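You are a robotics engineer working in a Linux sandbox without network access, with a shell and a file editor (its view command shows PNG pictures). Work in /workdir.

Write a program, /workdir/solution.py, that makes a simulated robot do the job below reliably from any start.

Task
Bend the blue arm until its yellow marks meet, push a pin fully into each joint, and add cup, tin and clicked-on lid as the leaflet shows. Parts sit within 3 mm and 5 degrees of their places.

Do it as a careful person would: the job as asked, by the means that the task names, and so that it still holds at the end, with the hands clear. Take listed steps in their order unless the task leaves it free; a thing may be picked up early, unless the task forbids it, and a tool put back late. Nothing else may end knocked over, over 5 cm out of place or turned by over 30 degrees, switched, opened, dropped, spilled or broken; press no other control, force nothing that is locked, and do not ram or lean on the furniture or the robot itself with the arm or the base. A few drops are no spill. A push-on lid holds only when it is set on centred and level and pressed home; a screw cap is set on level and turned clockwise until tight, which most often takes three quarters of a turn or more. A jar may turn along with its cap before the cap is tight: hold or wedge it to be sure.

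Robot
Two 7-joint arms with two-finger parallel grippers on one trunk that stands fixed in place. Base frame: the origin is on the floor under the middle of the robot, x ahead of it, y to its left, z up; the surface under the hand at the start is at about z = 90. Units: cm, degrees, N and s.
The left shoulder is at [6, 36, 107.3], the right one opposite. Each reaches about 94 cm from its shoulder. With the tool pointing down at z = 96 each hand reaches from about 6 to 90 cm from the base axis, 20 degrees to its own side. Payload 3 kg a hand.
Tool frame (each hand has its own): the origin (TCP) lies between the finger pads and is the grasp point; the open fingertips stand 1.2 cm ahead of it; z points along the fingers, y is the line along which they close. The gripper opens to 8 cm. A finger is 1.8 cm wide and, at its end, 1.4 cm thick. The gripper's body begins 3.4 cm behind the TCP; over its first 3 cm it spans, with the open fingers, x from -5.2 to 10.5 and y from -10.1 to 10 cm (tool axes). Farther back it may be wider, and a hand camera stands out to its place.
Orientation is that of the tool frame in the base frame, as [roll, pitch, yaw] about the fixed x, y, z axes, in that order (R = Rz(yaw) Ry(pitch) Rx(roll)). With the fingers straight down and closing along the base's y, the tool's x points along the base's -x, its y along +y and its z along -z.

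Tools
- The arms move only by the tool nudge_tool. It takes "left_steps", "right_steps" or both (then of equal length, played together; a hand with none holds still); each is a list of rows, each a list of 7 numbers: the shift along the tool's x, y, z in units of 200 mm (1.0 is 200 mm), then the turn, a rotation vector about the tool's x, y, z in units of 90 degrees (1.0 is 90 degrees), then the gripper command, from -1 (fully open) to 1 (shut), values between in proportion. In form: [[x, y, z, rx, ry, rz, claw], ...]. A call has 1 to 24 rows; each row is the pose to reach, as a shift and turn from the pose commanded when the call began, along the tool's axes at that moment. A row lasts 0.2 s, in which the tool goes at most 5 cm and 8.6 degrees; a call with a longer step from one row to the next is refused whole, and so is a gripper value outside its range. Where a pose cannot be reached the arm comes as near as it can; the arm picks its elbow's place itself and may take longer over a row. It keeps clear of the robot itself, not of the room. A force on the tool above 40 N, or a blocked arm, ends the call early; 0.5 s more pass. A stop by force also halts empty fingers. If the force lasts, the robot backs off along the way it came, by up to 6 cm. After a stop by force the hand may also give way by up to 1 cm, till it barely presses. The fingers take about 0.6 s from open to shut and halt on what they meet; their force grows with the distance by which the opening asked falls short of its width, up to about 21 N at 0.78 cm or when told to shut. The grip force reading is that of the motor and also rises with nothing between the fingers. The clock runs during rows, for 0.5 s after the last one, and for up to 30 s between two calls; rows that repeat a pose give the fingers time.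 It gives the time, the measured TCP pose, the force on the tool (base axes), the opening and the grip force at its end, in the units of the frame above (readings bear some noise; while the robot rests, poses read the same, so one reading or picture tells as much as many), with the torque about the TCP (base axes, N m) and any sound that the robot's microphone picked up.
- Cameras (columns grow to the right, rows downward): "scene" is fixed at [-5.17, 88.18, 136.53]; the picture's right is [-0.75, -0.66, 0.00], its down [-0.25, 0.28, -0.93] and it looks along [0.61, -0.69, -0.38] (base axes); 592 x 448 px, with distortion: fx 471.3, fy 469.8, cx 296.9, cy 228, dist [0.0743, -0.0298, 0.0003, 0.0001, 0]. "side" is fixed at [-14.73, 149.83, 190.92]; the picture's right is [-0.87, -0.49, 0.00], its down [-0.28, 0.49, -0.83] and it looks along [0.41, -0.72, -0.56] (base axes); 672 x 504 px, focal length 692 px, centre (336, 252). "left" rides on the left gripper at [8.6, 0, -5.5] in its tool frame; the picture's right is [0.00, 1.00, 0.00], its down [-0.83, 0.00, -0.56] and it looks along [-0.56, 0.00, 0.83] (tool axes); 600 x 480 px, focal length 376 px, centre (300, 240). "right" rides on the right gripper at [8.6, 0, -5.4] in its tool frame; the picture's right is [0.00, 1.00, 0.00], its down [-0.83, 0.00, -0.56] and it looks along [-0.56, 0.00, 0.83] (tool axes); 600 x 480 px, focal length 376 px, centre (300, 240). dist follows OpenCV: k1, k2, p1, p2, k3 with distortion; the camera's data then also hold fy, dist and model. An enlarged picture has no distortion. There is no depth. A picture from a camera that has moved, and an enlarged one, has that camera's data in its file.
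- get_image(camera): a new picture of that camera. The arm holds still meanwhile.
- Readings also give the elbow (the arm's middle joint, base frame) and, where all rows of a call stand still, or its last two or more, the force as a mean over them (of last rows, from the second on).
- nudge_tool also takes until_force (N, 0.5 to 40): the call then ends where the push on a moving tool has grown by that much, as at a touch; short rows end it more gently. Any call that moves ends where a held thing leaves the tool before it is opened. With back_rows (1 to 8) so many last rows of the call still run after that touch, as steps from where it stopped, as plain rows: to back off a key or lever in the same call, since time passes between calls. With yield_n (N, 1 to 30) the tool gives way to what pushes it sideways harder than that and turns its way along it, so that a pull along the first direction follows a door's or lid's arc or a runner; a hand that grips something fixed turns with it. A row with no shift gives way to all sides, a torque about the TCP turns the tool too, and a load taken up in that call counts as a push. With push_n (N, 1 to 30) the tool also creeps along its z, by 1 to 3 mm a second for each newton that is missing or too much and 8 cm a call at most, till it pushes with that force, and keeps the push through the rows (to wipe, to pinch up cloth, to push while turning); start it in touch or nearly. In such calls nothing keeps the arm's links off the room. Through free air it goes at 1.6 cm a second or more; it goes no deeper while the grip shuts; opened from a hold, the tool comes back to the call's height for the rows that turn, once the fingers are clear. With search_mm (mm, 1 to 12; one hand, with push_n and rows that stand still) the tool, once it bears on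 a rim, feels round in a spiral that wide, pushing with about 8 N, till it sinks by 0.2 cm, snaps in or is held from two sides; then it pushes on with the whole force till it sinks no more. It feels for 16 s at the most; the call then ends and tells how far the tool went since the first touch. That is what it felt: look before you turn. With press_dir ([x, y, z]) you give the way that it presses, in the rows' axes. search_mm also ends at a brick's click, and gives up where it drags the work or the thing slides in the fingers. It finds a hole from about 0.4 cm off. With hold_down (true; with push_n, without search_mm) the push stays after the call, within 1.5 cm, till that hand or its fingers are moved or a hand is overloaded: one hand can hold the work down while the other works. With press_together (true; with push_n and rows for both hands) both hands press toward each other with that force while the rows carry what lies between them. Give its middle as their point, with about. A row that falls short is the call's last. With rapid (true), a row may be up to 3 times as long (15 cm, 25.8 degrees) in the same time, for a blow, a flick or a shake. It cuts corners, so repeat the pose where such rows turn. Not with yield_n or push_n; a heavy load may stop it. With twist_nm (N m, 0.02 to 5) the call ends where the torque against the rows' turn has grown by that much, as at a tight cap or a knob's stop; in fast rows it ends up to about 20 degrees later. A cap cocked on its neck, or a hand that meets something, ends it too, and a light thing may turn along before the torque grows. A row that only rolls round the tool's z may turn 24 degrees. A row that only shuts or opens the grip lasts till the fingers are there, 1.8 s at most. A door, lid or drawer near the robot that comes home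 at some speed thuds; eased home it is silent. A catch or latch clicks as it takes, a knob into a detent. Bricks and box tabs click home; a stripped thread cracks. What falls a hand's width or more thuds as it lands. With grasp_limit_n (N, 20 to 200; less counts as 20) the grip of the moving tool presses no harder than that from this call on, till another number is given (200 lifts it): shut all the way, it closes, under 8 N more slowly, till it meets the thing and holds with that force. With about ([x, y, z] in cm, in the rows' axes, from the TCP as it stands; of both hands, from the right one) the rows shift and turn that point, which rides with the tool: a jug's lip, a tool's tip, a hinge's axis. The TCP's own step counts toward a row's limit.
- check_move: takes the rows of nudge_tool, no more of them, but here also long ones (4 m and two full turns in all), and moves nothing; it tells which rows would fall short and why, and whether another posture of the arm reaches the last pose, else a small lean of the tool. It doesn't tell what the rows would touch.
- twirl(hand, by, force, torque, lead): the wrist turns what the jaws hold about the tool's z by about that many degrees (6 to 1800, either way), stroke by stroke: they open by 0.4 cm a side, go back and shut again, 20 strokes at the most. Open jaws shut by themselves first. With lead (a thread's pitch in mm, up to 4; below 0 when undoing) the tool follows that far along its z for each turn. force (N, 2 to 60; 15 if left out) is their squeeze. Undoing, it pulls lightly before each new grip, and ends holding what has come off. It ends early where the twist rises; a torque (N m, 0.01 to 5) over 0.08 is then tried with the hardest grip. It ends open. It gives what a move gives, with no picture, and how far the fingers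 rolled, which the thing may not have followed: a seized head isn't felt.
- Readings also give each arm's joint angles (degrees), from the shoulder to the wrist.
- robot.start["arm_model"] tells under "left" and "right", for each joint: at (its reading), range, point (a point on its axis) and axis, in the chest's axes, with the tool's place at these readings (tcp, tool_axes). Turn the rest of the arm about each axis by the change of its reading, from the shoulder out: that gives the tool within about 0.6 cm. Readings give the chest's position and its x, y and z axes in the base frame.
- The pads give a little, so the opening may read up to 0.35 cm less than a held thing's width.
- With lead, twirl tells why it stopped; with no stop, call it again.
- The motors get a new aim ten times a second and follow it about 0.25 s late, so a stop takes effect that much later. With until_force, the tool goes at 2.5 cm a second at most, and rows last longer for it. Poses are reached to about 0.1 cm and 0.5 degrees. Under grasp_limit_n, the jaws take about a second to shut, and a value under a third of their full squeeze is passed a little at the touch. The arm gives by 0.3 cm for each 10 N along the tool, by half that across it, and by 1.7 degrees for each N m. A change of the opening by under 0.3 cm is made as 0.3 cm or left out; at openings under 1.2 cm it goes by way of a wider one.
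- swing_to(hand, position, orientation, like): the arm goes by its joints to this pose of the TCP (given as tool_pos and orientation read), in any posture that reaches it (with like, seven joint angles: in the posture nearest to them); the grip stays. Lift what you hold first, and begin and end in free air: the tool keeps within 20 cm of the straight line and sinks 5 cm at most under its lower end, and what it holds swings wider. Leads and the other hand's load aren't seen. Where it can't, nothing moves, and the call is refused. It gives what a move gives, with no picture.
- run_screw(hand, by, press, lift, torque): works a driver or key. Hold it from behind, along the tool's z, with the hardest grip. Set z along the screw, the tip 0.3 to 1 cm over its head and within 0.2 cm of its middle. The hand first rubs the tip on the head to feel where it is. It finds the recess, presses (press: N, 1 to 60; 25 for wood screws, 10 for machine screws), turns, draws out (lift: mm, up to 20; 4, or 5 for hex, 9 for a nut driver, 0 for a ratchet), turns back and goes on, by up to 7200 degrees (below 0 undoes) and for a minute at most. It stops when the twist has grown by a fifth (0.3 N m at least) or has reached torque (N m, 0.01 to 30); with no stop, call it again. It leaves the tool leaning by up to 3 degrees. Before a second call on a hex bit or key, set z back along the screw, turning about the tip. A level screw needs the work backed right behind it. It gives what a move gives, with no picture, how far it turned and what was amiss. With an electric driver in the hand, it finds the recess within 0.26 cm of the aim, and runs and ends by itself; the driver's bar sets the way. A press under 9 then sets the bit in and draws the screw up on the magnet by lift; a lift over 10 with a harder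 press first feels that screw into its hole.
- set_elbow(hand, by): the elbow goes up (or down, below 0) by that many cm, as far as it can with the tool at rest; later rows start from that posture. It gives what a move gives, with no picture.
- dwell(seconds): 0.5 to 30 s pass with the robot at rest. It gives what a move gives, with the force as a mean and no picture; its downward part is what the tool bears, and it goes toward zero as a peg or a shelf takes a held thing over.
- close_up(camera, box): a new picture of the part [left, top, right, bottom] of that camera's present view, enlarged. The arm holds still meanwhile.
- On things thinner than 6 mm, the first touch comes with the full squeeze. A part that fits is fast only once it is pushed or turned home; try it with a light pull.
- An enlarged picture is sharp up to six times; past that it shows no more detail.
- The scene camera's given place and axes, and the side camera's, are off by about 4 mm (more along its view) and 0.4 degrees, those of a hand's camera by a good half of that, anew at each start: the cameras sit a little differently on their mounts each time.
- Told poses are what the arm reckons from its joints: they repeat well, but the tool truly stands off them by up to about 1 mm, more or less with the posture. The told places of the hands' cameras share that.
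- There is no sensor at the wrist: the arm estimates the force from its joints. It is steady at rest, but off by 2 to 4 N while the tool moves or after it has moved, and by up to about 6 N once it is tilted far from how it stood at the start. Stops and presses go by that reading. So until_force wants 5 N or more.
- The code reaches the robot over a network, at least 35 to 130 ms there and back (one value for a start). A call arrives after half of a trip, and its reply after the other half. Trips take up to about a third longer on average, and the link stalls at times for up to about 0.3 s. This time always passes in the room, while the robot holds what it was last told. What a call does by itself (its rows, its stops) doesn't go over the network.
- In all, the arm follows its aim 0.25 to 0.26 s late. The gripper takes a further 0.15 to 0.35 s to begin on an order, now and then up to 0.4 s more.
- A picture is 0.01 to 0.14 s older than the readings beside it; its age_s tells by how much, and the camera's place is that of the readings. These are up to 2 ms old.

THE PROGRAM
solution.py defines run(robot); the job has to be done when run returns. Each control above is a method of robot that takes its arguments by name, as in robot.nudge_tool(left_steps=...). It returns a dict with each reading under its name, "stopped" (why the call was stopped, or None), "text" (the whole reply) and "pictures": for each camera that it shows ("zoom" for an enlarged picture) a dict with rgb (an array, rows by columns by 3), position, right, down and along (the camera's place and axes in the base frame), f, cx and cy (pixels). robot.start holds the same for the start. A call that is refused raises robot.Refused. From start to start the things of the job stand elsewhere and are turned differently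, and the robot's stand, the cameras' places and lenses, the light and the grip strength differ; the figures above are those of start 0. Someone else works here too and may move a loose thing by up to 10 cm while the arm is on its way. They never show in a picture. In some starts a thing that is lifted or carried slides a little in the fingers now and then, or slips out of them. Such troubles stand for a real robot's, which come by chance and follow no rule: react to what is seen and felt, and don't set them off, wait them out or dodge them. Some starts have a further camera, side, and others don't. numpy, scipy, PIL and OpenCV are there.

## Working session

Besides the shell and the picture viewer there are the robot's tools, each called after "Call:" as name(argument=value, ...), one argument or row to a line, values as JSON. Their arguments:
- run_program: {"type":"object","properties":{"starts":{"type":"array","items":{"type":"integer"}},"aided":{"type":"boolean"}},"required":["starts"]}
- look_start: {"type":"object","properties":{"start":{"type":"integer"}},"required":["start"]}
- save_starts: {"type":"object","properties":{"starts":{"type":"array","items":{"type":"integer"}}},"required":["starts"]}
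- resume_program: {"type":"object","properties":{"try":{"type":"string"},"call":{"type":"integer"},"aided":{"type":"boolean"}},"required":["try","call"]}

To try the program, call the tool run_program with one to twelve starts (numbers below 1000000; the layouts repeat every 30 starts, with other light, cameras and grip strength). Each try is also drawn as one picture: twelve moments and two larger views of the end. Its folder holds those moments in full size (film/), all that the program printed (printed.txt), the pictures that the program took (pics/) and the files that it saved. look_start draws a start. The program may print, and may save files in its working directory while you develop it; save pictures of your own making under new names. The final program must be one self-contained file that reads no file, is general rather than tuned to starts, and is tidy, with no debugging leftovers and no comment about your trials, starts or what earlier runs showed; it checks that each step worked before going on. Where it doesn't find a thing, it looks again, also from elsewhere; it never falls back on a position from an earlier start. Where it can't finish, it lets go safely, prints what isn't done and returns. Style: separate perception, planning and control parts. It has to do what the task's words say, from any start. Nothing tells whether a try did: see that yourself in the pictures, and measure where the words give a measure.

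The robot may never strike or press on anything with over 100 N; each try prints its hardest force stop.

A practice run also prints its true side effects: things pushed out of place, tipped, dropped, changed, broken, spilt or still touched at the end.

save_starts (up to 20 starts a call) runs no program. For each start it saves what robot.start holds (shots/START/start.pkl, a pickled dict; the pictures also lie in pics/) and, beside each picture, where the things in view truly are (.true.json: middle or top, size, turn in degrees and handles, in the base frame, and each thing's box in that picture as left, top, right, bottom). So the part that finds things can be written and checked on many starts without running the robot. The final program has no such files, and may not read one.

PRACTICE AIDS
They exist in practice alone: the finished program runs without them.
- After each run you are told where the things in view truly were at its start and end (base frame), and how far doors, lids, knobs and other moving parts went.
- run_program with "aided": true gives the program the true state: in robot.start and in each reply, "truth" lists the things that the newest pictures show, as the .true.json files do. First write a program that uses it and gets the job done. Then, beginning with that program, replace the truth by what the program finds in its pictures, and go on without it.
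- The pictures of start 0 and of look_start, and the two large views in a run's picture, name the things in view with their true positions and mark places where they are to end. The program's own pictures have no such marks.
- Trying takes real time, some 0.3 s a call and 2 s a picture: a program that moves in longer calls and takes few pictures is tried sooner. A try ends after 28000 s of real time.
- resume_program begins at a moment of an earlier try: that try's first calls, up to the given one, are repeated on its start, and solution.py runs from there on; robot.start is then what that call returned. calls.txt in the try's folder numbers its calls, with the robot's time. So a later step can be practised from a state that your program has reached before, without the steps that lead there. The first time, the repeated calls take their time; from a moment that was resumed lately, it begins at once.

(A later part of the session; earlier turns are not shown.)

Call:
run_program(
  starts=[420,421,422,423,424,425],
)

```text
start 420: the program ran to its end; ended at 950 s after 466 calls; force stops 0; side effects: none; picture: runs/064_start420/film.png
truly, at the start (base frame, cm): red locking pin middle [48.0, 55.5, 90.8], turned 44.0 degrees; red locking pin middle [64.1, 44.1, 90.8], turned 178.0 degrees; red locking pin middle [59.4, 33.7, 90.8], turned 0.0 degrees; red locking pin middle [50.5, -4.6, 90.8], turned -49.0 degrees; small shaker tin middle [46.9, -13.7, 93.5], turned -75.0 degrees; small orange cup middle [44.6, -31.4, 92.6], turned 42.0 degrees; small shaker lid middle [55.5, -18.7, 91.7], turned 108.0 degrees; blue wrist middle [70.9, -5.6, 105.1], turned to 45.0 degrees (shut -45.0, open 75.0); blue forearm middle [69.1, 2.4, 108.7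], turned to -60.0 degrees (shut -90.0, open 15.0); blue upper arm middle [60.6, 12.4, 105.8], turned to 30.0 degrees (shut -30.0, open 45.0); pin holder middle [55.0, 41.0, 92.0], turned -90.0 degrees; blue turret middle [59.0, 18.8, 96.9], turned to 30.0 degrees (shut -45.0, open 60.0); leaflet middle [79.7, 41.4, 103.3], turned -98.0 degrees
truly, at the end (base frame, cm): red locking pin middle [57.1, 18.8, 102.4], turned -92.0 degrees; red locking pin middle [57.2, 13.3, 118.2], turned -89.0 degrees; red locking pin middle [57.1, 4.7, 106.8], turned 97.0 degrees; red locking pin middle [55.6, 23.2, 94.1], turned 57.0 degrees; small shaker tin middle [57.3, -2.0, 104.9], turned -46.0 degrees; small orange cup middle [52.8, 5.0, 93.4], turned 116.0 degrees; small shaker lid middle [57.3, -2.0, 109.3], turned 135.0 degrees; pin holder middle [55.1, 41.1, 92.0], turned -89.0 degrees
truly, parts that move: blue wrist turns from -45 (shut) to 75 (open) degrees: 45 at the start, -0.7 to 45.1 on the way, -0.2 at the end; blue forearm turns from -90 (shut) to 15 (open) degrees: -60 at the start, -60 to 4.6 on the way, 0.4 at the end; blue upper arm turns from -30 (shut) to 45 (open) degrees: 30 at the start, -0.4 to 30.3 on the way, 0.2 at the end; blue turret turns from -45 (shut) to 60 (open) degrees: 30 at the start, -0.2 to 30.6 on the way, 0.1 at the end
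Shoulder pin: the way is no longer free.
Done.

start 421: the program ran to its end; ended at 1900 s after 635 calls; force stops 0; side effects: none; picture: runs/064_start421/film.png
truly, at the start (base frame, cm): red locking pin middle [49.3, 34.1, 90.8], turned -120.0 degrees; red locking pin middle [66.8, 23.2, 90.8], turned 108.0 degrees; red locking pin middle [46.0, 44.3, 90.8], turned 107.0 degrees; red locking pin middle [57.0, 49.9, 90.8], turned -131.0 degrees; small shaker tin middle [50.2, -27.0, 93.5], turned 150.0 degrees; small orange cup middle [58.2, -44.6, 92.6], turned -43.0 degrees; small shaker lid middle [62.9, -25.0, 91.7], turned 82.0 degrees; blue upper arm middle [65.6, 2.4, 105.8], turned to 30.0 degrees (shut -30.0, open 45.0); pin holder middle [60.0, 31.0, 92.0], turned -90.0 degrees; blue forearm middle [74.1, -7.6, 108.7], turned to -60.0 degrees (shut -90.0, open 15.0); blue wrist middle [75.9, -15.6, 105.1], turned to 45.0 degrees (shut -45.0, open 75.0); blue turret middle [64.0, 8.8, 96.9], turned to 30.0 degrees (shut -45.0, open 60.0)
truly, at the end (base frame, cm): red locking pin middle [62.4, -5.4, 106.8], turned -88.0 degrees; red locking pin middle [62.2, 8.8, 102.4], turned -90.0 degrees; red locking pin middle [60.6, 13.2, 94.2], turned 41.0 degrees; red locking pin middle [62.3, 3.2, 118.2], turned 89.0 degrees; small shaker tin middle [62.6, -12.1, 104.6], turned -165.0 degrees; small orange cup middle [58.2, -44.6, 92.6], turned -43.0 degrees; small shaker lid middle [62.6, -12.2, 109.1], turned 98.0 degrees
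truly, parts that move: blue upper arm turns from -30 (shut) to 45 (open) degrees: 30 at the start, -0.3 to 30.1 on the way, 0.3 at the end; blue forearm turns from -90 (shut) to 15 (open) degrees: -60 at the start, -60 to 0.4 on the way, 0.4 at the end; blue wrist turns from -45 (shut) to 75 (open) degrees: 45 at the start, 0 to 45 on the way, 1.7 at the end; blue turret turns from -45 (shut) to 60 (open) degrees: 30 at the start, 0.3 to 30.7 on the way, 1 at the end
Turret pin: the pin is not where it was.
Lid: a swing was stopped: stopped (right hand): the held thing left the tool; the commanded pose is now the measured one.
Check: the lid slipped out of the fingers.
Lid: the lid is not where it was.
Lid: the lid is not between the fingers.
Lid: the way is no longer free.
Lid: the lid is not where it was.
Lid: the lid is not between the fingers.
Lid: the way is no longer free.
Lid: the lid is not between the fingers.
Lid: the lid is not between the fingers.
Lid: the lid is not between the fingers.
Lid: the lid is not between the fingers.
Lid: the lid is not where it was.
Lid: the lid is not between the fingers.
Lid: the lid is not between the fingers.
Lid: the lid is not between the fingers.
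Lid: the lid is not between the fingers.
Lid: the lid is not between the fingers.
Lid: the lid is not between the fingers.
Not done: lid, cup.

start 422: the program ran to its end; ended at 805 s after 411 calls; force stops 0; side effects: none; picture: runs/064_start422/film.png
truly, at the start (base frame, cm): red locking pin middle [41.7, 10.8, 90.8], turned -165.0 degrees; red locking pin middle [47.3, 9.1, 90.8], turned 32.0 degrees; red locking pin middle [53.8, 41.0, 90.8], turned -165.0 degrees; red locking pin middle [47.2, 24.2, 90.8], turned 177.0 degrees; small shaker tin middle [48.8, -21.2, 93.5], turned -57.0 degrees; small orange cup middle [48.2, -40.0, 92.6], turned 114.0 degrees; small shaker lid middle [57.6, -23.0, 91.7], turned 14.0 degrees; blue wrist middle [75.9, -15.6, 105.1], turned to 45.0 degrees (shut -45.0, open 75.0); blue forearm middle [74.1, -7.6, 108.7], turned to -60.0 degrees (shut -90.0, open 15.0); blue upper arm middle [65.6, 2.4, 105.8], turned to 30.0 degrees (shut -30.0, open 45.0); pin holder middle [60.0, 31.0, 92.0], turned -90.0 degrees; blue turret middle [64.0, 8.8, 96.9], turned to 30.0 degrees (shut -45.0, open 60.0); leaflet middle [93.6, 32.3, 103.3], turned -85.0 degrees
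truly, at the end (base frame, cm): red locking pin middle [62.1, 8.8, 102.4], turned -92.0 degrees; red locking pin middle [62.1, -5.4, 106.8], turned -90.0 degrees; red locking pin middle [60.6, 13.2, 94.1], turned 11.0 degrees; red locking pin middle [62.1, 3.3, 118.2], turned -92.0 degrees; small shaker tin middle [62.3, -12.1, 104.9], turned -31.0 degrees; small orange cup middle [57.8, -5.0, 93.4], turned -170.0 degrees; small shaker lid middle [62.3, -12.2, 109.3], turned 25.0 degrees
truly, parts that move: blue wrist turns from -45 (shut) to 75 (open) degrees: 45 at the start, -0.4 to 45 on the way, 0.4 at the end; blue forearm turns from -90 (shut) to 15 (open) degrees: -60 at the start, -60 to 4.6 on the way, 0 at the end; blue upper arm turns from -30 (shut) to 45 (open) degrees: 30 at the start, -0.1 to 30.3 on the way, 0.2 at the end; blue turret turns from -45 (shut) to 60 (open) degrees: 30 at the start, -1.2 to 30.8 on the way, -0.1 at the end
Done.

start 423: the program ran to its end; ended at 862 s after 416 calls; force stops 0; side effects: none; picture: runs/064_start423/film.png
truly, at the start (base frame, cm): red locking pin middle [73.7, 28.6, 90.8], turned -174.0 degrees; red locking pin middle [48.6, 18.3, 90.8], turned 79.0 degrees; red locking pin middle [44.2, 9.8, 90.8], turned 156.0 degrees; red locking pin middle [46.1, -17.1, 90.8], turned -25.0 degrees; small shaker tin middle [69.4, -26.6, 93.5], turned 73.0 degrees; small orange cup middle [56.7, -36.3, 92.6], turned 1.0 degrees; small shaker lid middle [48.2, -37.7, 91.7], turned 13.0 degrees; blue forearm middle [74.1, -12.6, 108.7], turned to -60.0 degrees (shut -90.0, open 15.0); blue wrist middle [75.9, -20.6, 105.1], turned to 45.0 degrees (shut -45.0, open 75.0); pin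 holder middle [60.0, 26.0, 92.0], turned -90.0 degrees; blue upper arm middle [65.6, -2.6, 105.8], turned to 30.0 degrees (shut -30.0, open 45.0); blue turret middle [64.0, 3.8, 96.9], turned to 30.0 degrees (shut -45.0, open 60.0)
truly, at the end (base frame, cm): red locking pin middle [62.3, -10.3, 106.9], turned -89.0 degrees; red locking pin middle [62.2, -1.7, 118.2], turned -89.0 degrees; red locking pin middle [62.1, 3.8, 102.3], turned -90.0 degrees; red locking pin middle [60.6, 8.2, 94.1], turned 56.0 degrees; small shaker tin middle [62.5, -17.1, 105.0], turned 40.0 degrees; small orange cup middle [57.7, -9.9, 93.4], turned -73.0 degrees; small shaker lid middle [62.5, -17.1, 109.4], turned 39.0 degrees
truly, parts that move: blue forearm turns from -90 (shut) to 15 (open) degrees: -60 at the start, -60 to 4.6 on the way, 0.1 at the end; blue wrist turns from -45 (shut) to 75 (open) degrees: 45 at the start, -0.6 to 45.1 on the way, -0.6 at the end; blue upper arm turns from -30 (shut) to 45 (open) degrees: 30 at the start, -0.4 to 30.2 on the way, 0 at the end; blue turret turns from -45 (shut) to 60 (open) degrees: 30 at the start, -0.1 to 30.1 on the way, 0.5 at the end
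Tin: the tin is not where it was.
Done.

start 424: the program ran to its end; ended at 831 s after 405 calls; force stops 1, the hardest at 40 N; side effects: none; picture: runs/064_start424/film.png
truly, at the start (base frame, cm): red locking pin middle [53.0, 46.7, 90.8], turned -71.0 degrees; red locking pin middle [71.1, 37.4, 90.8], turned -102.0 degrees; red locking pin middle [40.1, 28.4, 90.8], turned 35.0 degrees; red locking pin middle [74.1, 42.9, 90.8], turned 89.0 degrees; small shaker tin middle [71.7, -8.7, 93.5], turned -16.0 degrees; small orange cup middle [55.1, -15.0, 92.6], turned 131.0 degrees; small shaker lid middle [69.9, -26.5, 91.7], turned 125.0 degrees; blue upper arm middle [65.6, 17.4, 105.8], turned to 30.0 degrees (shut -30.0, open 45.0); blue forearm middle [74.1, 7.4, 108.7], turned to -60.0 degrees (shut -90.0, open 15.0); blue wrist middle [75.9, -0.6, 105.1], turned to 45.0 degrees (shut -45.0, open 75.0); blue turret middle [64.0, 23.8, 96.9], turned to 30.0 degrees (shut -45.0, open 60.0); pin holder middle [60.0, 46.0, 92.0], turned -90.0 degrees
truly, at the end (base frame, cm): red locking pin middle [60.6, 28.2, 94.1], turned 56.0 degrees; red locking pin middle [62.3, 9.6, 106.9], turned -89.0 degrees; red locking pin middle [62.1, 23.8, 102.3], turned -90.0 degrees; red locking pin middle [62.2, 18.3, 118.2], turned -89.0 degrees; small shaker tin middle [62.5, 3.0, 105.0], turned 28.0 degrees; small orange cup middle [57.8, 10.0, 93.4], turned 160.0 degrees; small shaker lid middle [62.5, 3.0, 109.4], turned 169.0 degrees
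truly, parts that move: blue upper arm turns from -30 (shut) to 45 (open) degrees: 30 at the start, -0.2 to 30.1 on the way, -0.1 at the end; blue forearm turns from -90 (shut) to 15 (open) degrees: -60 at the start, -60 to 4.5 on the way, -0.1 at the end; blue wrist turns from -45 (shut) to 75 (open) degrees: 45 at the start, 0 to 45.1 on the way, 0.2 at the end; blue turret turns from -45 (shut) to 60 (open) degrees: 30 at the start, -0.1 to 30.5 on the way, 0.5 at the end
Done.

start 425: the program ran to its end; ended at 1004 s after 496 calls; force stops 0; side effects: none; picture: runs/064_start425/film.png
truly, at the start (base frame, cm): red locking pin middle [71.1, 10.8, 90.8], turned 107.0 degrees; red locking pin middle [52.4, 7.6, 91.1], turned 163.0 degrees; red locking pin middle [42.3, -4.2, 90.8], turned 35.0 degrees; red locking pin middle [70.2, 20.0, 90.8], turned 55.0 degrees; small shaker tin middle [65.9, -29.9, 93.5], turned 95.0 degrees; small orange cup middle [56.6, -40.3, 92.6], turned -55.0 degrees; small shaker lid middle [65.9, -38.6, 91.7], turned 166.0 degrees; blue wrist middle [70.9, -25.6, 105.1], turned to 45.0 degrees (shut -45.0, open 75.0); blue forearm middle [69.1, -17.6, 108.7], turned to -60.0 degrees (shut -90.0, open 15.0); blue upper arm middle [60.6, -7.6, 105.8], turned to 30.0 degrees (shut -30.0, open 45.0); blue turret middle [59.0, -1.2, 96.9], turned to 30.0 degrees (shut -45.0, open 60.0)
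truly, at the end (base frame, cm): red locking pin middle [57.1, -1.2, 102.3], turned -91.0 degrees; red locking pin middle [57.0, -15.3, 106.9], turned 84.0 degrees; red locking pin middle [57.0, -6.6, 118.2], turned -89.0 degrees; red locking pin middle [55.6, 3.2, 94.1], turned 79.0 degrees; small shaker tin middle [57.0, -21.9, 105.0], turned 128.0 degrees; small orange cup middle [52.7, -15.1, 93.4], turned -115.0 degrees; small shaker lid middle [57.0, -21.9, 109.4], turned 153.0 degrees
truly, parts that move: blue wrist turns from -45 (shut) to 75 (open) degrees: 45 at the start, -0.3 to 45 on the way, -0 at the end; blue forearm turns from -90 (shut) to 15 (open) degrees: -60 at the start, -60 to 4.5 on the way, 0.1 at the end; blue upper arm turns from -30 (shut) to 45 (open) degrees: 30 at the start, -0.3 to 30 on the way, -0 at the end; blue turret turns from -45 (shut) to 60 (open) degrees: 30 at the start, -0.5 to 30 on the way, -0.3 at the end
Done.
```

```bash
cd /workdir; cp solution.py dev/solution_064.py; d=runs/064_start421/pics; ls $d/*.png | awk -F/ '{print $NF}' | awk -F_ '$1>=300 && $1<=460' | tr '\n' ' '; sed -n 270,345p runs/064_start421/calls.txt | awk '{printf "%s %s %s | ", $1,$2,substr($4,1,5)}'
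```

```text
300_left.png 304_left.png 305_zoom.png 314_left.png 315_zoom.png 317_left.png 333_right.png 335_right.png 338_right.png 343_right.png 344_zoom.png 347_right.png 348_zoom.png 350_right.png 359_right.png 362_right.png 365_right.png 369_right.png 370_zoom.png 377_right.png 383_left.png 385_left.png 388_left.png 392_right.png 397_left.png 403_right.png 406_right.png 409_right.png 413_right.png 416_right.png 421_left.png 429_right.png 436_left.png 446_left.png 453_right.png 456_right.png 270 533.1 swing | 271 535.1 swing | 272 537.0 swing | 273 537.0 get_i | 274 537.6 close | 275 544.0 nudge | 276 544.1 get_i | 277 545.7 nudge | 278 550.0 nudge | 279 551.4 nudge | 280 553.4 nudge | 281 555.2 nudge | 282 559.5 nudge | 283 560.9 nudge | 284 563.1 nudge | 285 565.4 swing | 286 568.1 swing | 287 570.3 swing | 288 572.0 swing | 289 573.5 swing | 290 574.9 swing | 291 575.0 get_i | 292 582.7 swing | 293 582.8 get_i | 294 585.7 nudge | 295 589.7 nudge | 296 589.8 get_i | 297 593.0 nudge | 298 595.0 nudge | 299 598.0 nudge | 300 598.1 get_i | 301 598.7 close | 302 605.0 swing | 303 607.5 swing | 304 607.5 get_i | 305 608.3 close | 306 616.2 nudge | 307 616.2 get_i | 308 618.0 nudge | 309 623.4 nudge | 310 624.7 nudge | 311 626.1 nudge | 312 629.3 nudge | 313 631.5 swing | 314 632.9 nudge | 315 633.0 get_i | 316 638.5 swing | 317 640.5 swing | 318 640.6 get_i | 319 643.3 nudge | 320 647.3 nudge | 321 647.4 get_i | 322 650.1 nudge | 323 651.9 nudge | 324 654.9 nudge | 325 654.9 get_i | 326 655.5 close | 327 660.3 swing | 328 662.0 swing | 329 663.9 swing | 330 665.3 swing | 331 667.0 nudge | 332 667.1 get_i | 333 679.0 swing | 334 681.2 swing | 335 682.6 swing | 336 683.9 swing | 337 685.7 nudge | 338 685.8 get_i | 339 698.0 swing | 340 698.0 get_i | 341 709.3 swing | 342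 709.4 get_i | 343 721.2 swing | 344 722.8 swing | 345 725.4 swing | 
```

View /workdir/runs/064_start421/film.png

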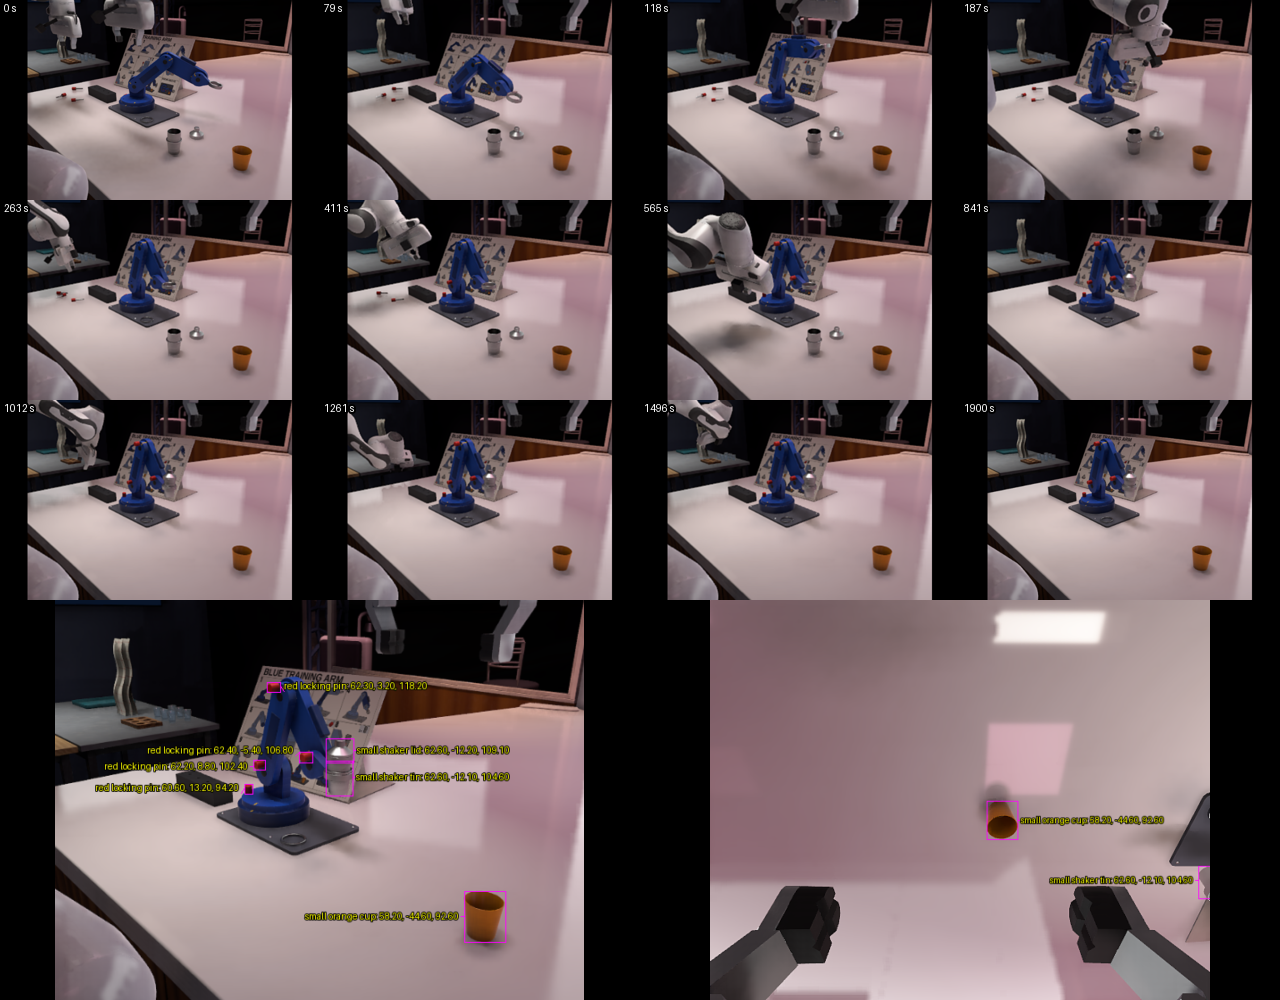

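```bash
cd /workdir; ls; ls src; wc -l src/* solution.py; cat src/k_job.py
```

```text
__pycache__
build.sh
dev
final.sh
mont.py
pics
runs
shots
solution.py
src
start0
tab.py
a_geometry.py
b_shapes.py
c_edges.py
d_find.py
d_parts.py
e_tracker.py
f_kinematics.py
g_motion.py
g_move_looks.py
h_ways.py
j_control.py
k_job.py
   222 src/a_geometry.py
   239 src/b_shapes.py
   231 src/c_edges.py
   106 src/d_find.py
   118 src/d_parts.py
   237 src/e_tracker.py
    72 src/f_kinematics.py
   286 src/g_motion.py
    28 src/g_move_looks.py
   497 src/h_ways.py
   175 src/j_control.py
   517 src/k_job.py
  2699 solution.py
  5427 total


# --------------------------------------------------------------------------
# Control: looking, bending and carrying
# --------------------------------------------------------------------------

TOUCH = {"until_force": 12.0}
# Places from which the camera sees the marks, in the turret's frame.
ARM_EYES = (vec(-25, -19, 31), vec(-25, 9, 32), vec(-24, -6, 42), vec(-29, -6, 26))
# Places from which it looks at a spot on the table, relative to the spot; each look takes the next one.
SPOT_EYES = (vec(-12, 0, 34), vec(-15, 9, 31), vec(-6, -3, 35), vec(-15, -9, 31), vec(-8, 5, 35))
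# How far a part may be seen to stand out of its seat.
SEATED = 0.33
# How much of a small turn of the turret or shoulder goes into the give of the links and pads.
SPRING_BACK = 0.25


class Worker:
    """Carries out single steps, each checked by sight or touch. One that fails ends in free air."""

    def __init__(self, robot):
        self.mover, self.tracker = Mover(robot), Tracker()
        self.scene, self.planner = self.tracker.scene, self.mover.planner
        self.held = self.hold = self.carrier = None
        self.spot_eyes = itertools.cycle(SPOT_EYES)

    def look_from(self, eye, target, names=HANDS):
        scene = self.scene
        surroundings = (UNKNOWN, ()) if scene.arm is None else (scene.solids(), scene.solids(scene.things))
        way = self.mover.cheapest([look_ways(eye, target, *surroundings)], names, 60, 4)
        if way is None:
            raise Setback("there is no place to look from")
        hand = self.mover.begin(way)
        log("  from", hand.name, (hand.aim @ CAMERA).p, hand.joints, way.cost)
        hand.set_gap(8.0)
        return hand

    def observe(self, hand):
        """Take a picture and bring the scene up to date."""
        view = hand.picture()
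        view.shows_arm = self.tracker.follow_arm(view)
        self.tracker.follow_parts(view, self.held)
        log("  look", view.shows_arm, self.scene.arm, " ".join("%d" % min(9, 10 * q) if n > 12 else "-" for n, q in zip(*self.tracker.last.parts)), self.tracker.last.count, [(t.kind, t.pose.p) for t in self.scene.things if not t.sure], truth_arm(self.mover.readings))
        return view

    def close_look(self, hand, view, thing):
        """An enlarged picture of the part of a view in which a thing is expected."""
        pixels = view.project(thing.skin())
        low, high = pixels.min(0) - 35, pixels.max(0) + 35
        half = view.size * min(1.0, ((high - low) / view.size).max()) / 2
        middle = np.clip((low + high) / 2, half, view.size - half)
        close = hand.picture(np.concatenate([middle - half, middle + half]).round())
        close.camera = self.tracker.camera(close, self.tracker.mounts)
        return close

    def look_around(self, shift):
        return [self.look_from(eye + shift, target + shift, [name]).picture() for name, eye, target in SURVEY]

    def survey(self, shift):
        """Look over the table, and once more where the blue arm turns out to stand far to one side."""
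        for hand in self.mover.hands.values():
            hand.go(hand.pose.shifted(Z * max(0, 130 - hand.pose.p[2])), pace=4)
        views = self.look_around(shift)
        aside = np.clip(find_base(views)[1] - SURVEY_Y, -30, 20)
        if abs(aside) > 16:
            views = self.look_around(shift + aside * Y)
        if not self.tracker.survey(views):
            raise Setback("the blue arm was not found")
        log("survey", self.scene.arm, self.tracker.mounts, [(t.kind, t.pose.p) for t in self.scene.things], [(k, p.p, azimuth(p.R[:, 0])) for k, (_, p) in self.scene.furniture.items()])

    def inspect_arm(self):
        """Look at the blue arm from the side that bears its marks, and measure how its parts sit.

        Tells which of them are not to be seen there.
        """
        frame, seen, unseen = link_poses(self.scene.arm)[1], False, self.scene.riders()
        for eye in ARM_EYES:
            view = self.observe(self.look_from(frame(eye), frame(vec(-4, -7, 15))))
            if view.shows_arm or self.tracker.find_joints([view]):
                seen, unseen = True, [thing for thing in unseen if not self.inspect_rider(thing, view)]
                if not unseen:
                    break
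        if not seen:
            raise Setback("the blue arm cannot be made out")
        return unseen

    def inspect_rider(self, thing, view):
        """Whether a view shows a part in its slot. A pin may stand proud there."""
        goal = slot_goal(self.scene, thing.slot)
        proud = self.tracker.proud(thing, goal.pose, goal.way, view)
        log("  rider", thing.slot, proud, self.tracker.last.quality, self.tracker.last.count)
        if proud is None or (thing.kind != "pin" and proud > 2 * SEATED):
            return False
        thing.sure = True
        if thing.kind == "pin":
            self.seat(thing, thing.slot, max(0.0, proud))
        return True

    def seat(self, thing, slot, proud=0.0):
        goal = slot_goal(self.scene, slot)
        self.scene.attach(thing, goal.pose.shifted(-proud * goal.way), slot, goal.link)

    def inspect_spot(self, spot):
        return self.observe(self.look_from(spot + next(self.spot_eyes), spot))

    def checked(self, hand, ways):
        """The cheapest of the ways that the hand can take from where it stands."""
        for way in sorted(ways, key=lambda way: way.cost):
            if self.planner.still_open(hand.name, way, self.mover.postures(hand.name)):
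                return way
        raise Setback("the way is no longer free")

    def bend(self, joint, way):
        scene, grip, opening = self.scene, way.choice, way.steps[0].gap
        hand = self.mover.begin(way)
        log("bend", joint, hand.name, hand.joints, way.cost, grip.link)
        self.observe(hand)
        way = self.checked(hand, bend_ways(scene, joint, [grip]))
        hand.set_gap(opening)
        hand.go(*way.poses[:2])
        try:
            if hand.go(way.poses[2], pace=0.5, **TOUCH):
                raise Contact("the hand met something")
            hand.set_gap(0.0)
            if abs(hand.gap - grip.width) > 0.5:
                raise Setback("the link is not between the fingers")
            frame = link_poses(scene.arm)[joint + 1]
            angle = scene.arm[4 + joint]
            spring = np.sign(angle) * SPRING_BACK * (joint < 2 and abs(angle) < PLAY + 1.0)
            turned = hand.turn_about(frame.p, frame.R @ (X if joint else Z), -angle - spring) + spring
            log("  turned", turned, hand.force, (hand.aim.inverse() @ hand.pose).p)
            scene.set_arm(with_angle(scene.arm, joint, scene.arm[4 + joint] + turned))
        finally:
            self.tracker.loosen(np.where(np.arange(4) == joint, 2.0, 0.7))
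            hand.set_gap(opening)
            hand.go(hand.aim.backed(9))

    def sighted(self, hand, way):
        """The poses of a way to pick a thing up, for the place where a new picture shows it."""
        thing, expected = way.thing, way.steps[2].pose(way.hold.seat.p)
        self.observe(hand)
        log("  seen", thing.sure, thing.pose.p, thing.pose.z)
        if not thing.sure or np.linalg.norm(thing.pose.p - expected) > 2:
            raise Setback(f"the {thing.kind} is not where it was")
        return self.checked(hand, pick_ways(self.scene, thing, [way.hold], way.choice)).poses[:3]

    def pick(self, way):
        thing, hold = way.thing, way.hold
        hand = self.mover.begin(way)
        log("pick", thing.kind, thing.pose.p, hand.name, hand.joints, way.cost, hold.seat.z, hold.width, way.choice)
        hand.set_gap(8.0)
        clear, raised, grip = self.sighted(hand, way)
        hand.set_gap(hold.opening)
        try:
            if hand.go(clear, raised, pace=0.5, **TOUCH):
                raise Contact(f"the hand met something above the {thing.kind}")
            clear, raised, grip = self.sighted(hand, way)
            if hand.go(raised, grip, pace=0.4, **TOUCH):
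                raise Contact(f"the hand met something at the {thing.kind}")
            hand.set_gap(0.0)
            log("  grip", hand.gap, hand.force)
            if not hold.fits(hand.gap):
                raise Setback(f"the {thing.kind} is not between the fingers")
        except Setback:
            hand.set_gap(hold.opening)
            hand.go(raised, clear, pace=1.0)
            hand.set_gap(8.0)
            self.observe(hand)
            raise
        self.held, self.hold, self.carrier = thing, hold, hand
        hand.go(raised, clear, pace=1.0)
        self.inspect_load()

    def shove(self, way):
        """Push a thing along the table, to where there is room to take it."""
        thing, lay, poses = way.thing, way.thing.pose, way.poses
        hand = self.mover.begin(way)
        log("shove", thing.kind, thing.pose.p, hand.name, hand.joints, way.cost, way.choice, way.steps[0].gap, poses[2].z)
        hand.set_gap(8.0)
        self.observe(hand)
        if not thing.sure or np.linalg.norm(thing.pose.p - lay.p) > 1:
            raise Setback(f"the {thing.kind} is not where it was")
        hand.set_gap(way.steps[0].gap)
        if hand.go(*poses[:3], pace=0.4, **TOUCH):
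            hand.go(*poses[1::-1], pace=1.0)
            raise Contact(f"the hand met something at the {thing.kind}")
        hand.go(poses[-1], pace=0.25, **TOUCH)
        log("  shoved", "-", hand.pose.p - poses[2].p, hand.force)
        self.scene.lose(thing, lay.shifted((hand.pose.p - poses[2].p) * (1, 1, 0)))
        hand.go(*poses[2::-1], pace=1.0)
        self.inspect_spot(thing.middle)

    def let_go(self):
        """Lower the held part until it rests on something, and open the fingers."""
        hand, start = self.carrier, self.carrier.aim
        hand.go(start.shifted((TABLE - start.p[2]) * Z), pace=0.4, **TOUCH)
        hand.set_gap(self.hold.opening)
        self.held = None
        hand.go(start, pace=1.0)

    def feel_load(self):
        """Make sure that the part is still held."""
        thing = self.held
        thing.pose = self.carrier.pose @ self.hold.seat
        if not self.hold.fits(self.carrier.gap):
            self.held = None
            self.scene.lose(thing, settled(thing.kind, thing.pose, self.scene))
            raise Setback(f"the {thing.kind} slipped out of the fingers")

    def inspect_load(self):
        """Measure how the held part sits between the fingers."""
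        hand, thing = self.carrier, self.held
        self.feel_load()
        view = self.close_look(hand, self.observe(hand), thing)
        pose = self.tracker.in_hand(thing, view)
        log("  held", self.tracker.last.quality, self.tracker.last.count, pose and ((view.tool.inverse() @ pose).p, (view.tool.inverse() @ pose).z), "true", truth(self.mover.readings, thing, view.tool))
        if pose is not None:
            thing.pose, self.hold = pose, self.hold.seated(view.tool.inverse() @ pose)

    def lined_up(self, hand, way):
        """A way to put the held part down, for how it and its slot were last seen to stand."""
        if way.goal.slot and not self.hold.fitting:
            raise Setback(f"the {self.held.kind} has turned in the fingers")
        hold, goal = (self.hold, slot_goal(self.scene, way.goal.slot)) if way.goal.slot else (way.hold, way.goal)
        return self.checked(hand, place_ways(self.scene, self.held, [hold], goal, way.choice))

    def place(self, way):
        thing, hand = self.held, self.mover.begin(way)
        log("place", thing.kind, hand.joints, way.cost, way.choice, way.goal.pose.p)
        back = [hand.aim]
        try:
            self.inspect_load()
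            way = self.lined_up(hand, way)
            back = way.poses[1::-1]
            if hand.go(*way.poses[:2], pace=0.5, **TOUCH):
                raise Contact(f"the {thing.kind} met something on its way")
            self.feel_load()
            self.observe(hand)
            way = self.lined_up(hand, way)
            goal, (_, before, inside, *pressing, after, clear) = way.goal, way.poses
            short = self.insert(hand, goal, before, inside, bool(pressing))
            if goal.slot == "lid":
                self.press_lid(hand)
        except Setback:
            hand.go(*back, pace=0.8)
            raise
        hand.set_gap(self.hold.opening)
        self.held, thing.pose = None, settled(thing.kind, goal.pose, self.scene)
        if goal.slot:
            self.seat(thing, goal.slot)
            self.tracker.loosen((0.4, 1.0, 1.0, 1.0))
        if pressing:
            self.press_pin(hand, goal, pressing[0].shifted(-max(0.0, short) * goal.way), pressing[1])
        hand.go(after, clear, pace=1.0)

    def insert(self, hand, goal, before, inside, into_hole):
        """Move the held part in, and tell how far short it stopped. A pin or cup that lands on a rim feels round."""
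        def short():
            return (inside.p - hand.pose.p) @ goal.way

        def depth():
            return (hand.pose(self.hold.seat(PIN_TIP * Z)) - goal.pose(HEAD_HALF * Z)) @ goal.way

        hand.go(before)
        hand.go(inside, pace=0.2, until_force=9.0)
        log("  in", "-", short(), hand.force, goal.pose.p)
        on_rim = abs(depth()) < 0.7 if into_hole else goal.slot == "cup" and short() < 1.0
        if short() > 0.35 and on_rim:
            hand.feel_in(goal.way)
            log("  felt", short(), hand.pose.p - inside.p, hand.force)
            hand.go(hand.aim.shifted(min(0.0, short()) * goal.way), pace=0.3)
        arrived = depth() > 1.3 if into_hole else short() < (0.35 if goal.slot else 1.5)
        if not arrived or not self.hold.fits(hand.gap):
            self.tracker.loosen((0.4, 0.7, 0.7, 0.7))
            hand.go(hand.aim.shifted((before.p - hand.aim.p) @ goal.way * goal.way), pace=0.3)
            raise Setback(f"the {self.held.kind} did not go in")
        return short()

    def press_pin(self, hand, goal, behind, home):
        """Push a pin home with the shut fingers, and harder if it stops short of its seat."""
        hand.go(behind, pace=0.5)
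        hand.set_gap(0.0)
        for force in (12.0, 25.0):
            stopped = hand.go(home.shifted((0.5 + 0.035 * force) * goal.way), pace=0.15, until_force=force)
            short = (home.p - hand.pose.p) @ goal.way
            log("  pressed", stopped, short, hand.force)
            if short < 0.4:
                break
        self.tracker.loosen((0.7, 0.3, 0.3, 0.3))
        pin = self.scene.filler(goal.slot)
        if stopped or short > -0.6:
            self.seat(pin, goal.slot, short if short >= 0.4 else 0.0)
        else:
            self.scene.lose(pin, settled(pin.kind, pin.pose, self.scene))
        hand.go(behind, pace=1.0)

    def press_again(self, goal, way):
        hand = self.mover.begin(way)
        log("repress", goal.slot, hand.name, way.choice, standing_proud(self.scene, goal.slot))
        self.observe(hand)
        goal = slot_goal(self.scene, goal.slot)
        clear, behind, home = self.checked(hand, press_ways(self.scene, goal, way.choice)).poses
        hand.set_gap(0.0)
        try:
            if hand.go(clear, behind, pace=0.5, **TOUCH):
                raise Contact("the hand met something on its way")
            self.press_pin(hand, goal, behind, home)
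        finally:
            hand.go(clear, pace=1.0)

    def press_lid(self, hand):
        """Follow the ring as it sinks by the joints' play, then press along the tin until the lid snaps."""
        sunk, poses = sinking(self.scene.arm, hand.aim)
        down, hand.heard = -link_poses(sunk)[4].z, ""
        hand.go(*poses, pace=0.2, until_force=15.0)
        self.scene.set_arm(sunk)
        self.tracker.loosen((0.4, 1.5, 1.5, 1.5))
        for _ in range(14):
            log("  lid", hand.pose.p, hand.force, hand.heard)
            if "snap" in hand.heard or "click" in hand.heard:
                return hand.go(hand.pose.shifted(-0.1 * down), pace=0.3)
            if -hand.force @ down > 33 or hand.go(hand.aim.shifted(0.2 * down), pace=0.1):
                break
        raise Setback("the lid did not click")


# --------------------------------------------------------------------------
# The job
# --------------------------------------------------------------------------

# How far from its mark each joint may stand for its pin to go in, and how far once the lid has been pressed on.
MARK_TOLERANCE, FINAL_TOLERANCE = (0.8, 1.5, 1.5, 1.5), (0.5, 0.45, 0.6, 1.2)
# How far all joints together may then leave the ring from its place.
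RING_TOLERANCE = 0.22
ATTEMPTS = 20


class Job:
    """Goes through the leaflet, always taking up the first step that is not done."""

    def __init__(self, robot):
        self.worker = Worker(robot)
        self.mover, self.tracker, self.scene = self.worker.mover, self.worker.tracker, self.worker.scene
        self.transfers = Transfers(self.mover.planner, self.scene, self.mover.postures)
        self.attempts, self.corrections, self.unchecked = collections.Counter(), collections.Counter(), False

    def tolerance(self, joint):
        """How far a joint may stand from its mark. A pinned one that has given is set straight a few times only."""
        if standing_proud(self.scene, SLOTS[joint]) > 1.5:
            return MARK_TOLERANCE[joint]
        made = self.corrections[joint, self.lid_on()]
        if self.lid_on() and made < 4:
            return 0.0 if joint == self.straying_joint() else FINAL_TOLERANCE[joint]
        return 2.0 if made < 6 else PLAY + 1.0

    def straying_joint(self):
        """Where the ring stands too far from its place, the joint that has most to do with that."""
        arm = self.scene.arm
        if ring_offset(arm) < RING_TOLERANCE:
            return None
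        return min(range(len(JOINTS)), key=lambda joint: ring_offset(with_angle(arm, joint, 0)))

    def lid_on(self):
        return self.scene.filler("lid") is not None

    def seated(self, slot):
        return standing_proud(self.scene, slot) < (SEATED if self.corrections[slot] < 3 else 1.5)

    def undone(self):
        if self.scene.arm is None:
            return ["survey", *JOINTS, *SLOTS]
        order = (1, 2, 3, 0) if self.lid_on() else (0, 1, 2, 3)
        bent = [JOINTS[joint] for joint in order if abs(self.scene.arm[4 + joint]) > self.tolerance(joint)]
        return ["check"] * self.unchecked + bent + [slot for slot in SLOTS if not self.seated(slot)]

    def survey(self, attempt):
        self.worker.survey(3 * min(attempt, 1) * heading(140 * attempt))
        for kind in COUNTS:
            self.search(kind, 4)

    def search(self, kind, looks):
        """Look for missing parts of a kind, beginning where they were last."""
        near = next((thing.pose.p for thing in self.scene.loose(kind) if not thing.sure), self.scene.arm[:3])
        for _ in range(looks):
            spot = self.tracker.next_to_search(near) if self.tracker.missing(kind) > 0 else None
            if spot is None:
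                return
            with contextlib.suppress(Setback):
                self.worker.inspect_spot(spot)

    def check_arm(self):
        """Look the blue arm over. A part that is not seen on it is searched for on the table."""
        self.unchecked = True
        for thing in self.worker.inspect_arm():
            if thing.sure:
                thing.sure = False
                self.tracker.search_anew()
                self.search(thing.kind, 10)
        self.unchecked = False

    def bend(self, joint):
        self.corrections[joint, self.lid_on()] += bool(self.scene.filler(SLOTS[joint]))
        way = self.mover.cheapest([bend_ways(self.scene, joint, grips) for grips in GRIPS[joint]])
        if way is None:
            raise Setback("there is no way to take hold of it")
        try:
            self.worker.bend(joint, way)
        finally:
            self.check_arm()

    def candidates(self, kind):
        """The loose parts of a kind whose places are known."""
        if not any(thing.sure for thing in self.scene.loose(kind)):
            self.tracker.search_anew()
            self.search(kind, 18)
        things = [thing for thing in self.scene.loose(kind) if thing.sure]
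        if not things:
            raise Setback(f"no {kind} is to be seen")
        return things

    def free(self, things):
        """Push one of the things, for none of which there is a grip, into the open."""
        for thing in things:
            self.worker.inspect_spot(thing.middle)
            way = self.transfers.shove(thing) if thing.sure else None
            if way:
                self.transfers.failures[thing] += 1
                self.worker.shove(way)
                self.transfers.failures[thing] = 0
                return
        raise Setback(f"there is no way to bring the {things[0].kind} to its place")

    def deliver(self, goals):
        """Bring the held part to one of the goals, or else put it down on the table."""
        worker = self.worker
        worker.feel_load()
        load = (worker.carrier.name, worker.held, worker.hold)
        way = (self.transfers.onward(*load, [goal for goal in goals if worker.hold.fitting or not goal.slot])
               or self.transfers.onward(*load, table_goals(self.scene, worker.held, 4)))
        if way is None:
            raise Setback(f"there is no way to put the {worker.held.kind} down")
        worker.place(way)
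        if way.goal.slot:
            self.check_arm()
        else:
            worker.carrier.set_gap(8.0)
            worker.observe(worker.carrier)

    def press(self, goal):
        self.corrections[goal.slot] += 1
        way = self.mover.cheapest([press_ways(self.scene, goal)])
        if way is None:
            raise Setback("there is no way to press it home")
        self.worker.press_again(goal, way)
        self.check_arm()

    def install(self, slot):
        """Take a part one move nearer to a slot: into it, to a better place on the table, or into the open."""
        goal = slot_goal(self.scene, slot)
        if self.worker.held:
            return self.deliver([goal] if self.attempts[slot] % 4 else [])
        if self.scene.filler(slot):
            return self.press(goal)
        things = self.candidates(slot.split()[-1])
        pair = self.transfers.plan(things, goal)
        if pair is None:
            return self.free(things)
        pick, place = pair
        self.transfers.failures[pick.hold] += 1
        self.worker.pick(pick)
        self.deliver([place.goal])
        self.transfers.failures[pick.hold] -= bool(self.scene.filler(slot)) or not place.goal.slot

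    def take_up(self, step):
        held = self.worker.held
        if held and (held.kind != step.split()[-1] or self.scene.filler(step)):
            self.deliver([])
        elif step == "check":
            self.check_arm()
        elif step in SLOTS:
            self.install(step)
        elif step in JOINTS:
            self.bend(JOINTS.index(step))
        else:
            self.survey(self.attempts[step])

    def run(self):
        while self.undone() and self.attempts[self.undone()[0]] < ATTEMPTS:
            step = self.undone()[0]
            try:
                self.take_up(step)
            except Setback as setback:
                print(f"{step.capitalize()}: {setback}.")
                log("SETBACK", setback)
                dump(self, f"scene{sum(self.attempts.values())}.pkl")  # dev
                if isinstance(setback, Contact) and self.scene.arm is not None:
                    self.unchecked = True
                    self.tracker.loosen((0.7, 2.0, 2.0, 2.0))
            self.attempts[step] += 1
        self.finish()

    def finish(self):
        """Put down what is held, take the hands away and tell what is not done."""
        for attempt in range(4):
            with contextlib.suppress(Setback):
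                if self.worker.held and attempt < 2:
                    self.deliver([])
                if self.worker.held:
                    self.worker.let_go()
                for name in HANDS:
                    self.mover.park(name, UNKNOWN if self.scene.arm is None else self.scene.solids())
                break
        print("Not done: " + ", ".join(self.undone()) + "." if self.undone() else "Done.")


def run(robot):
    Job(robot).run()
```

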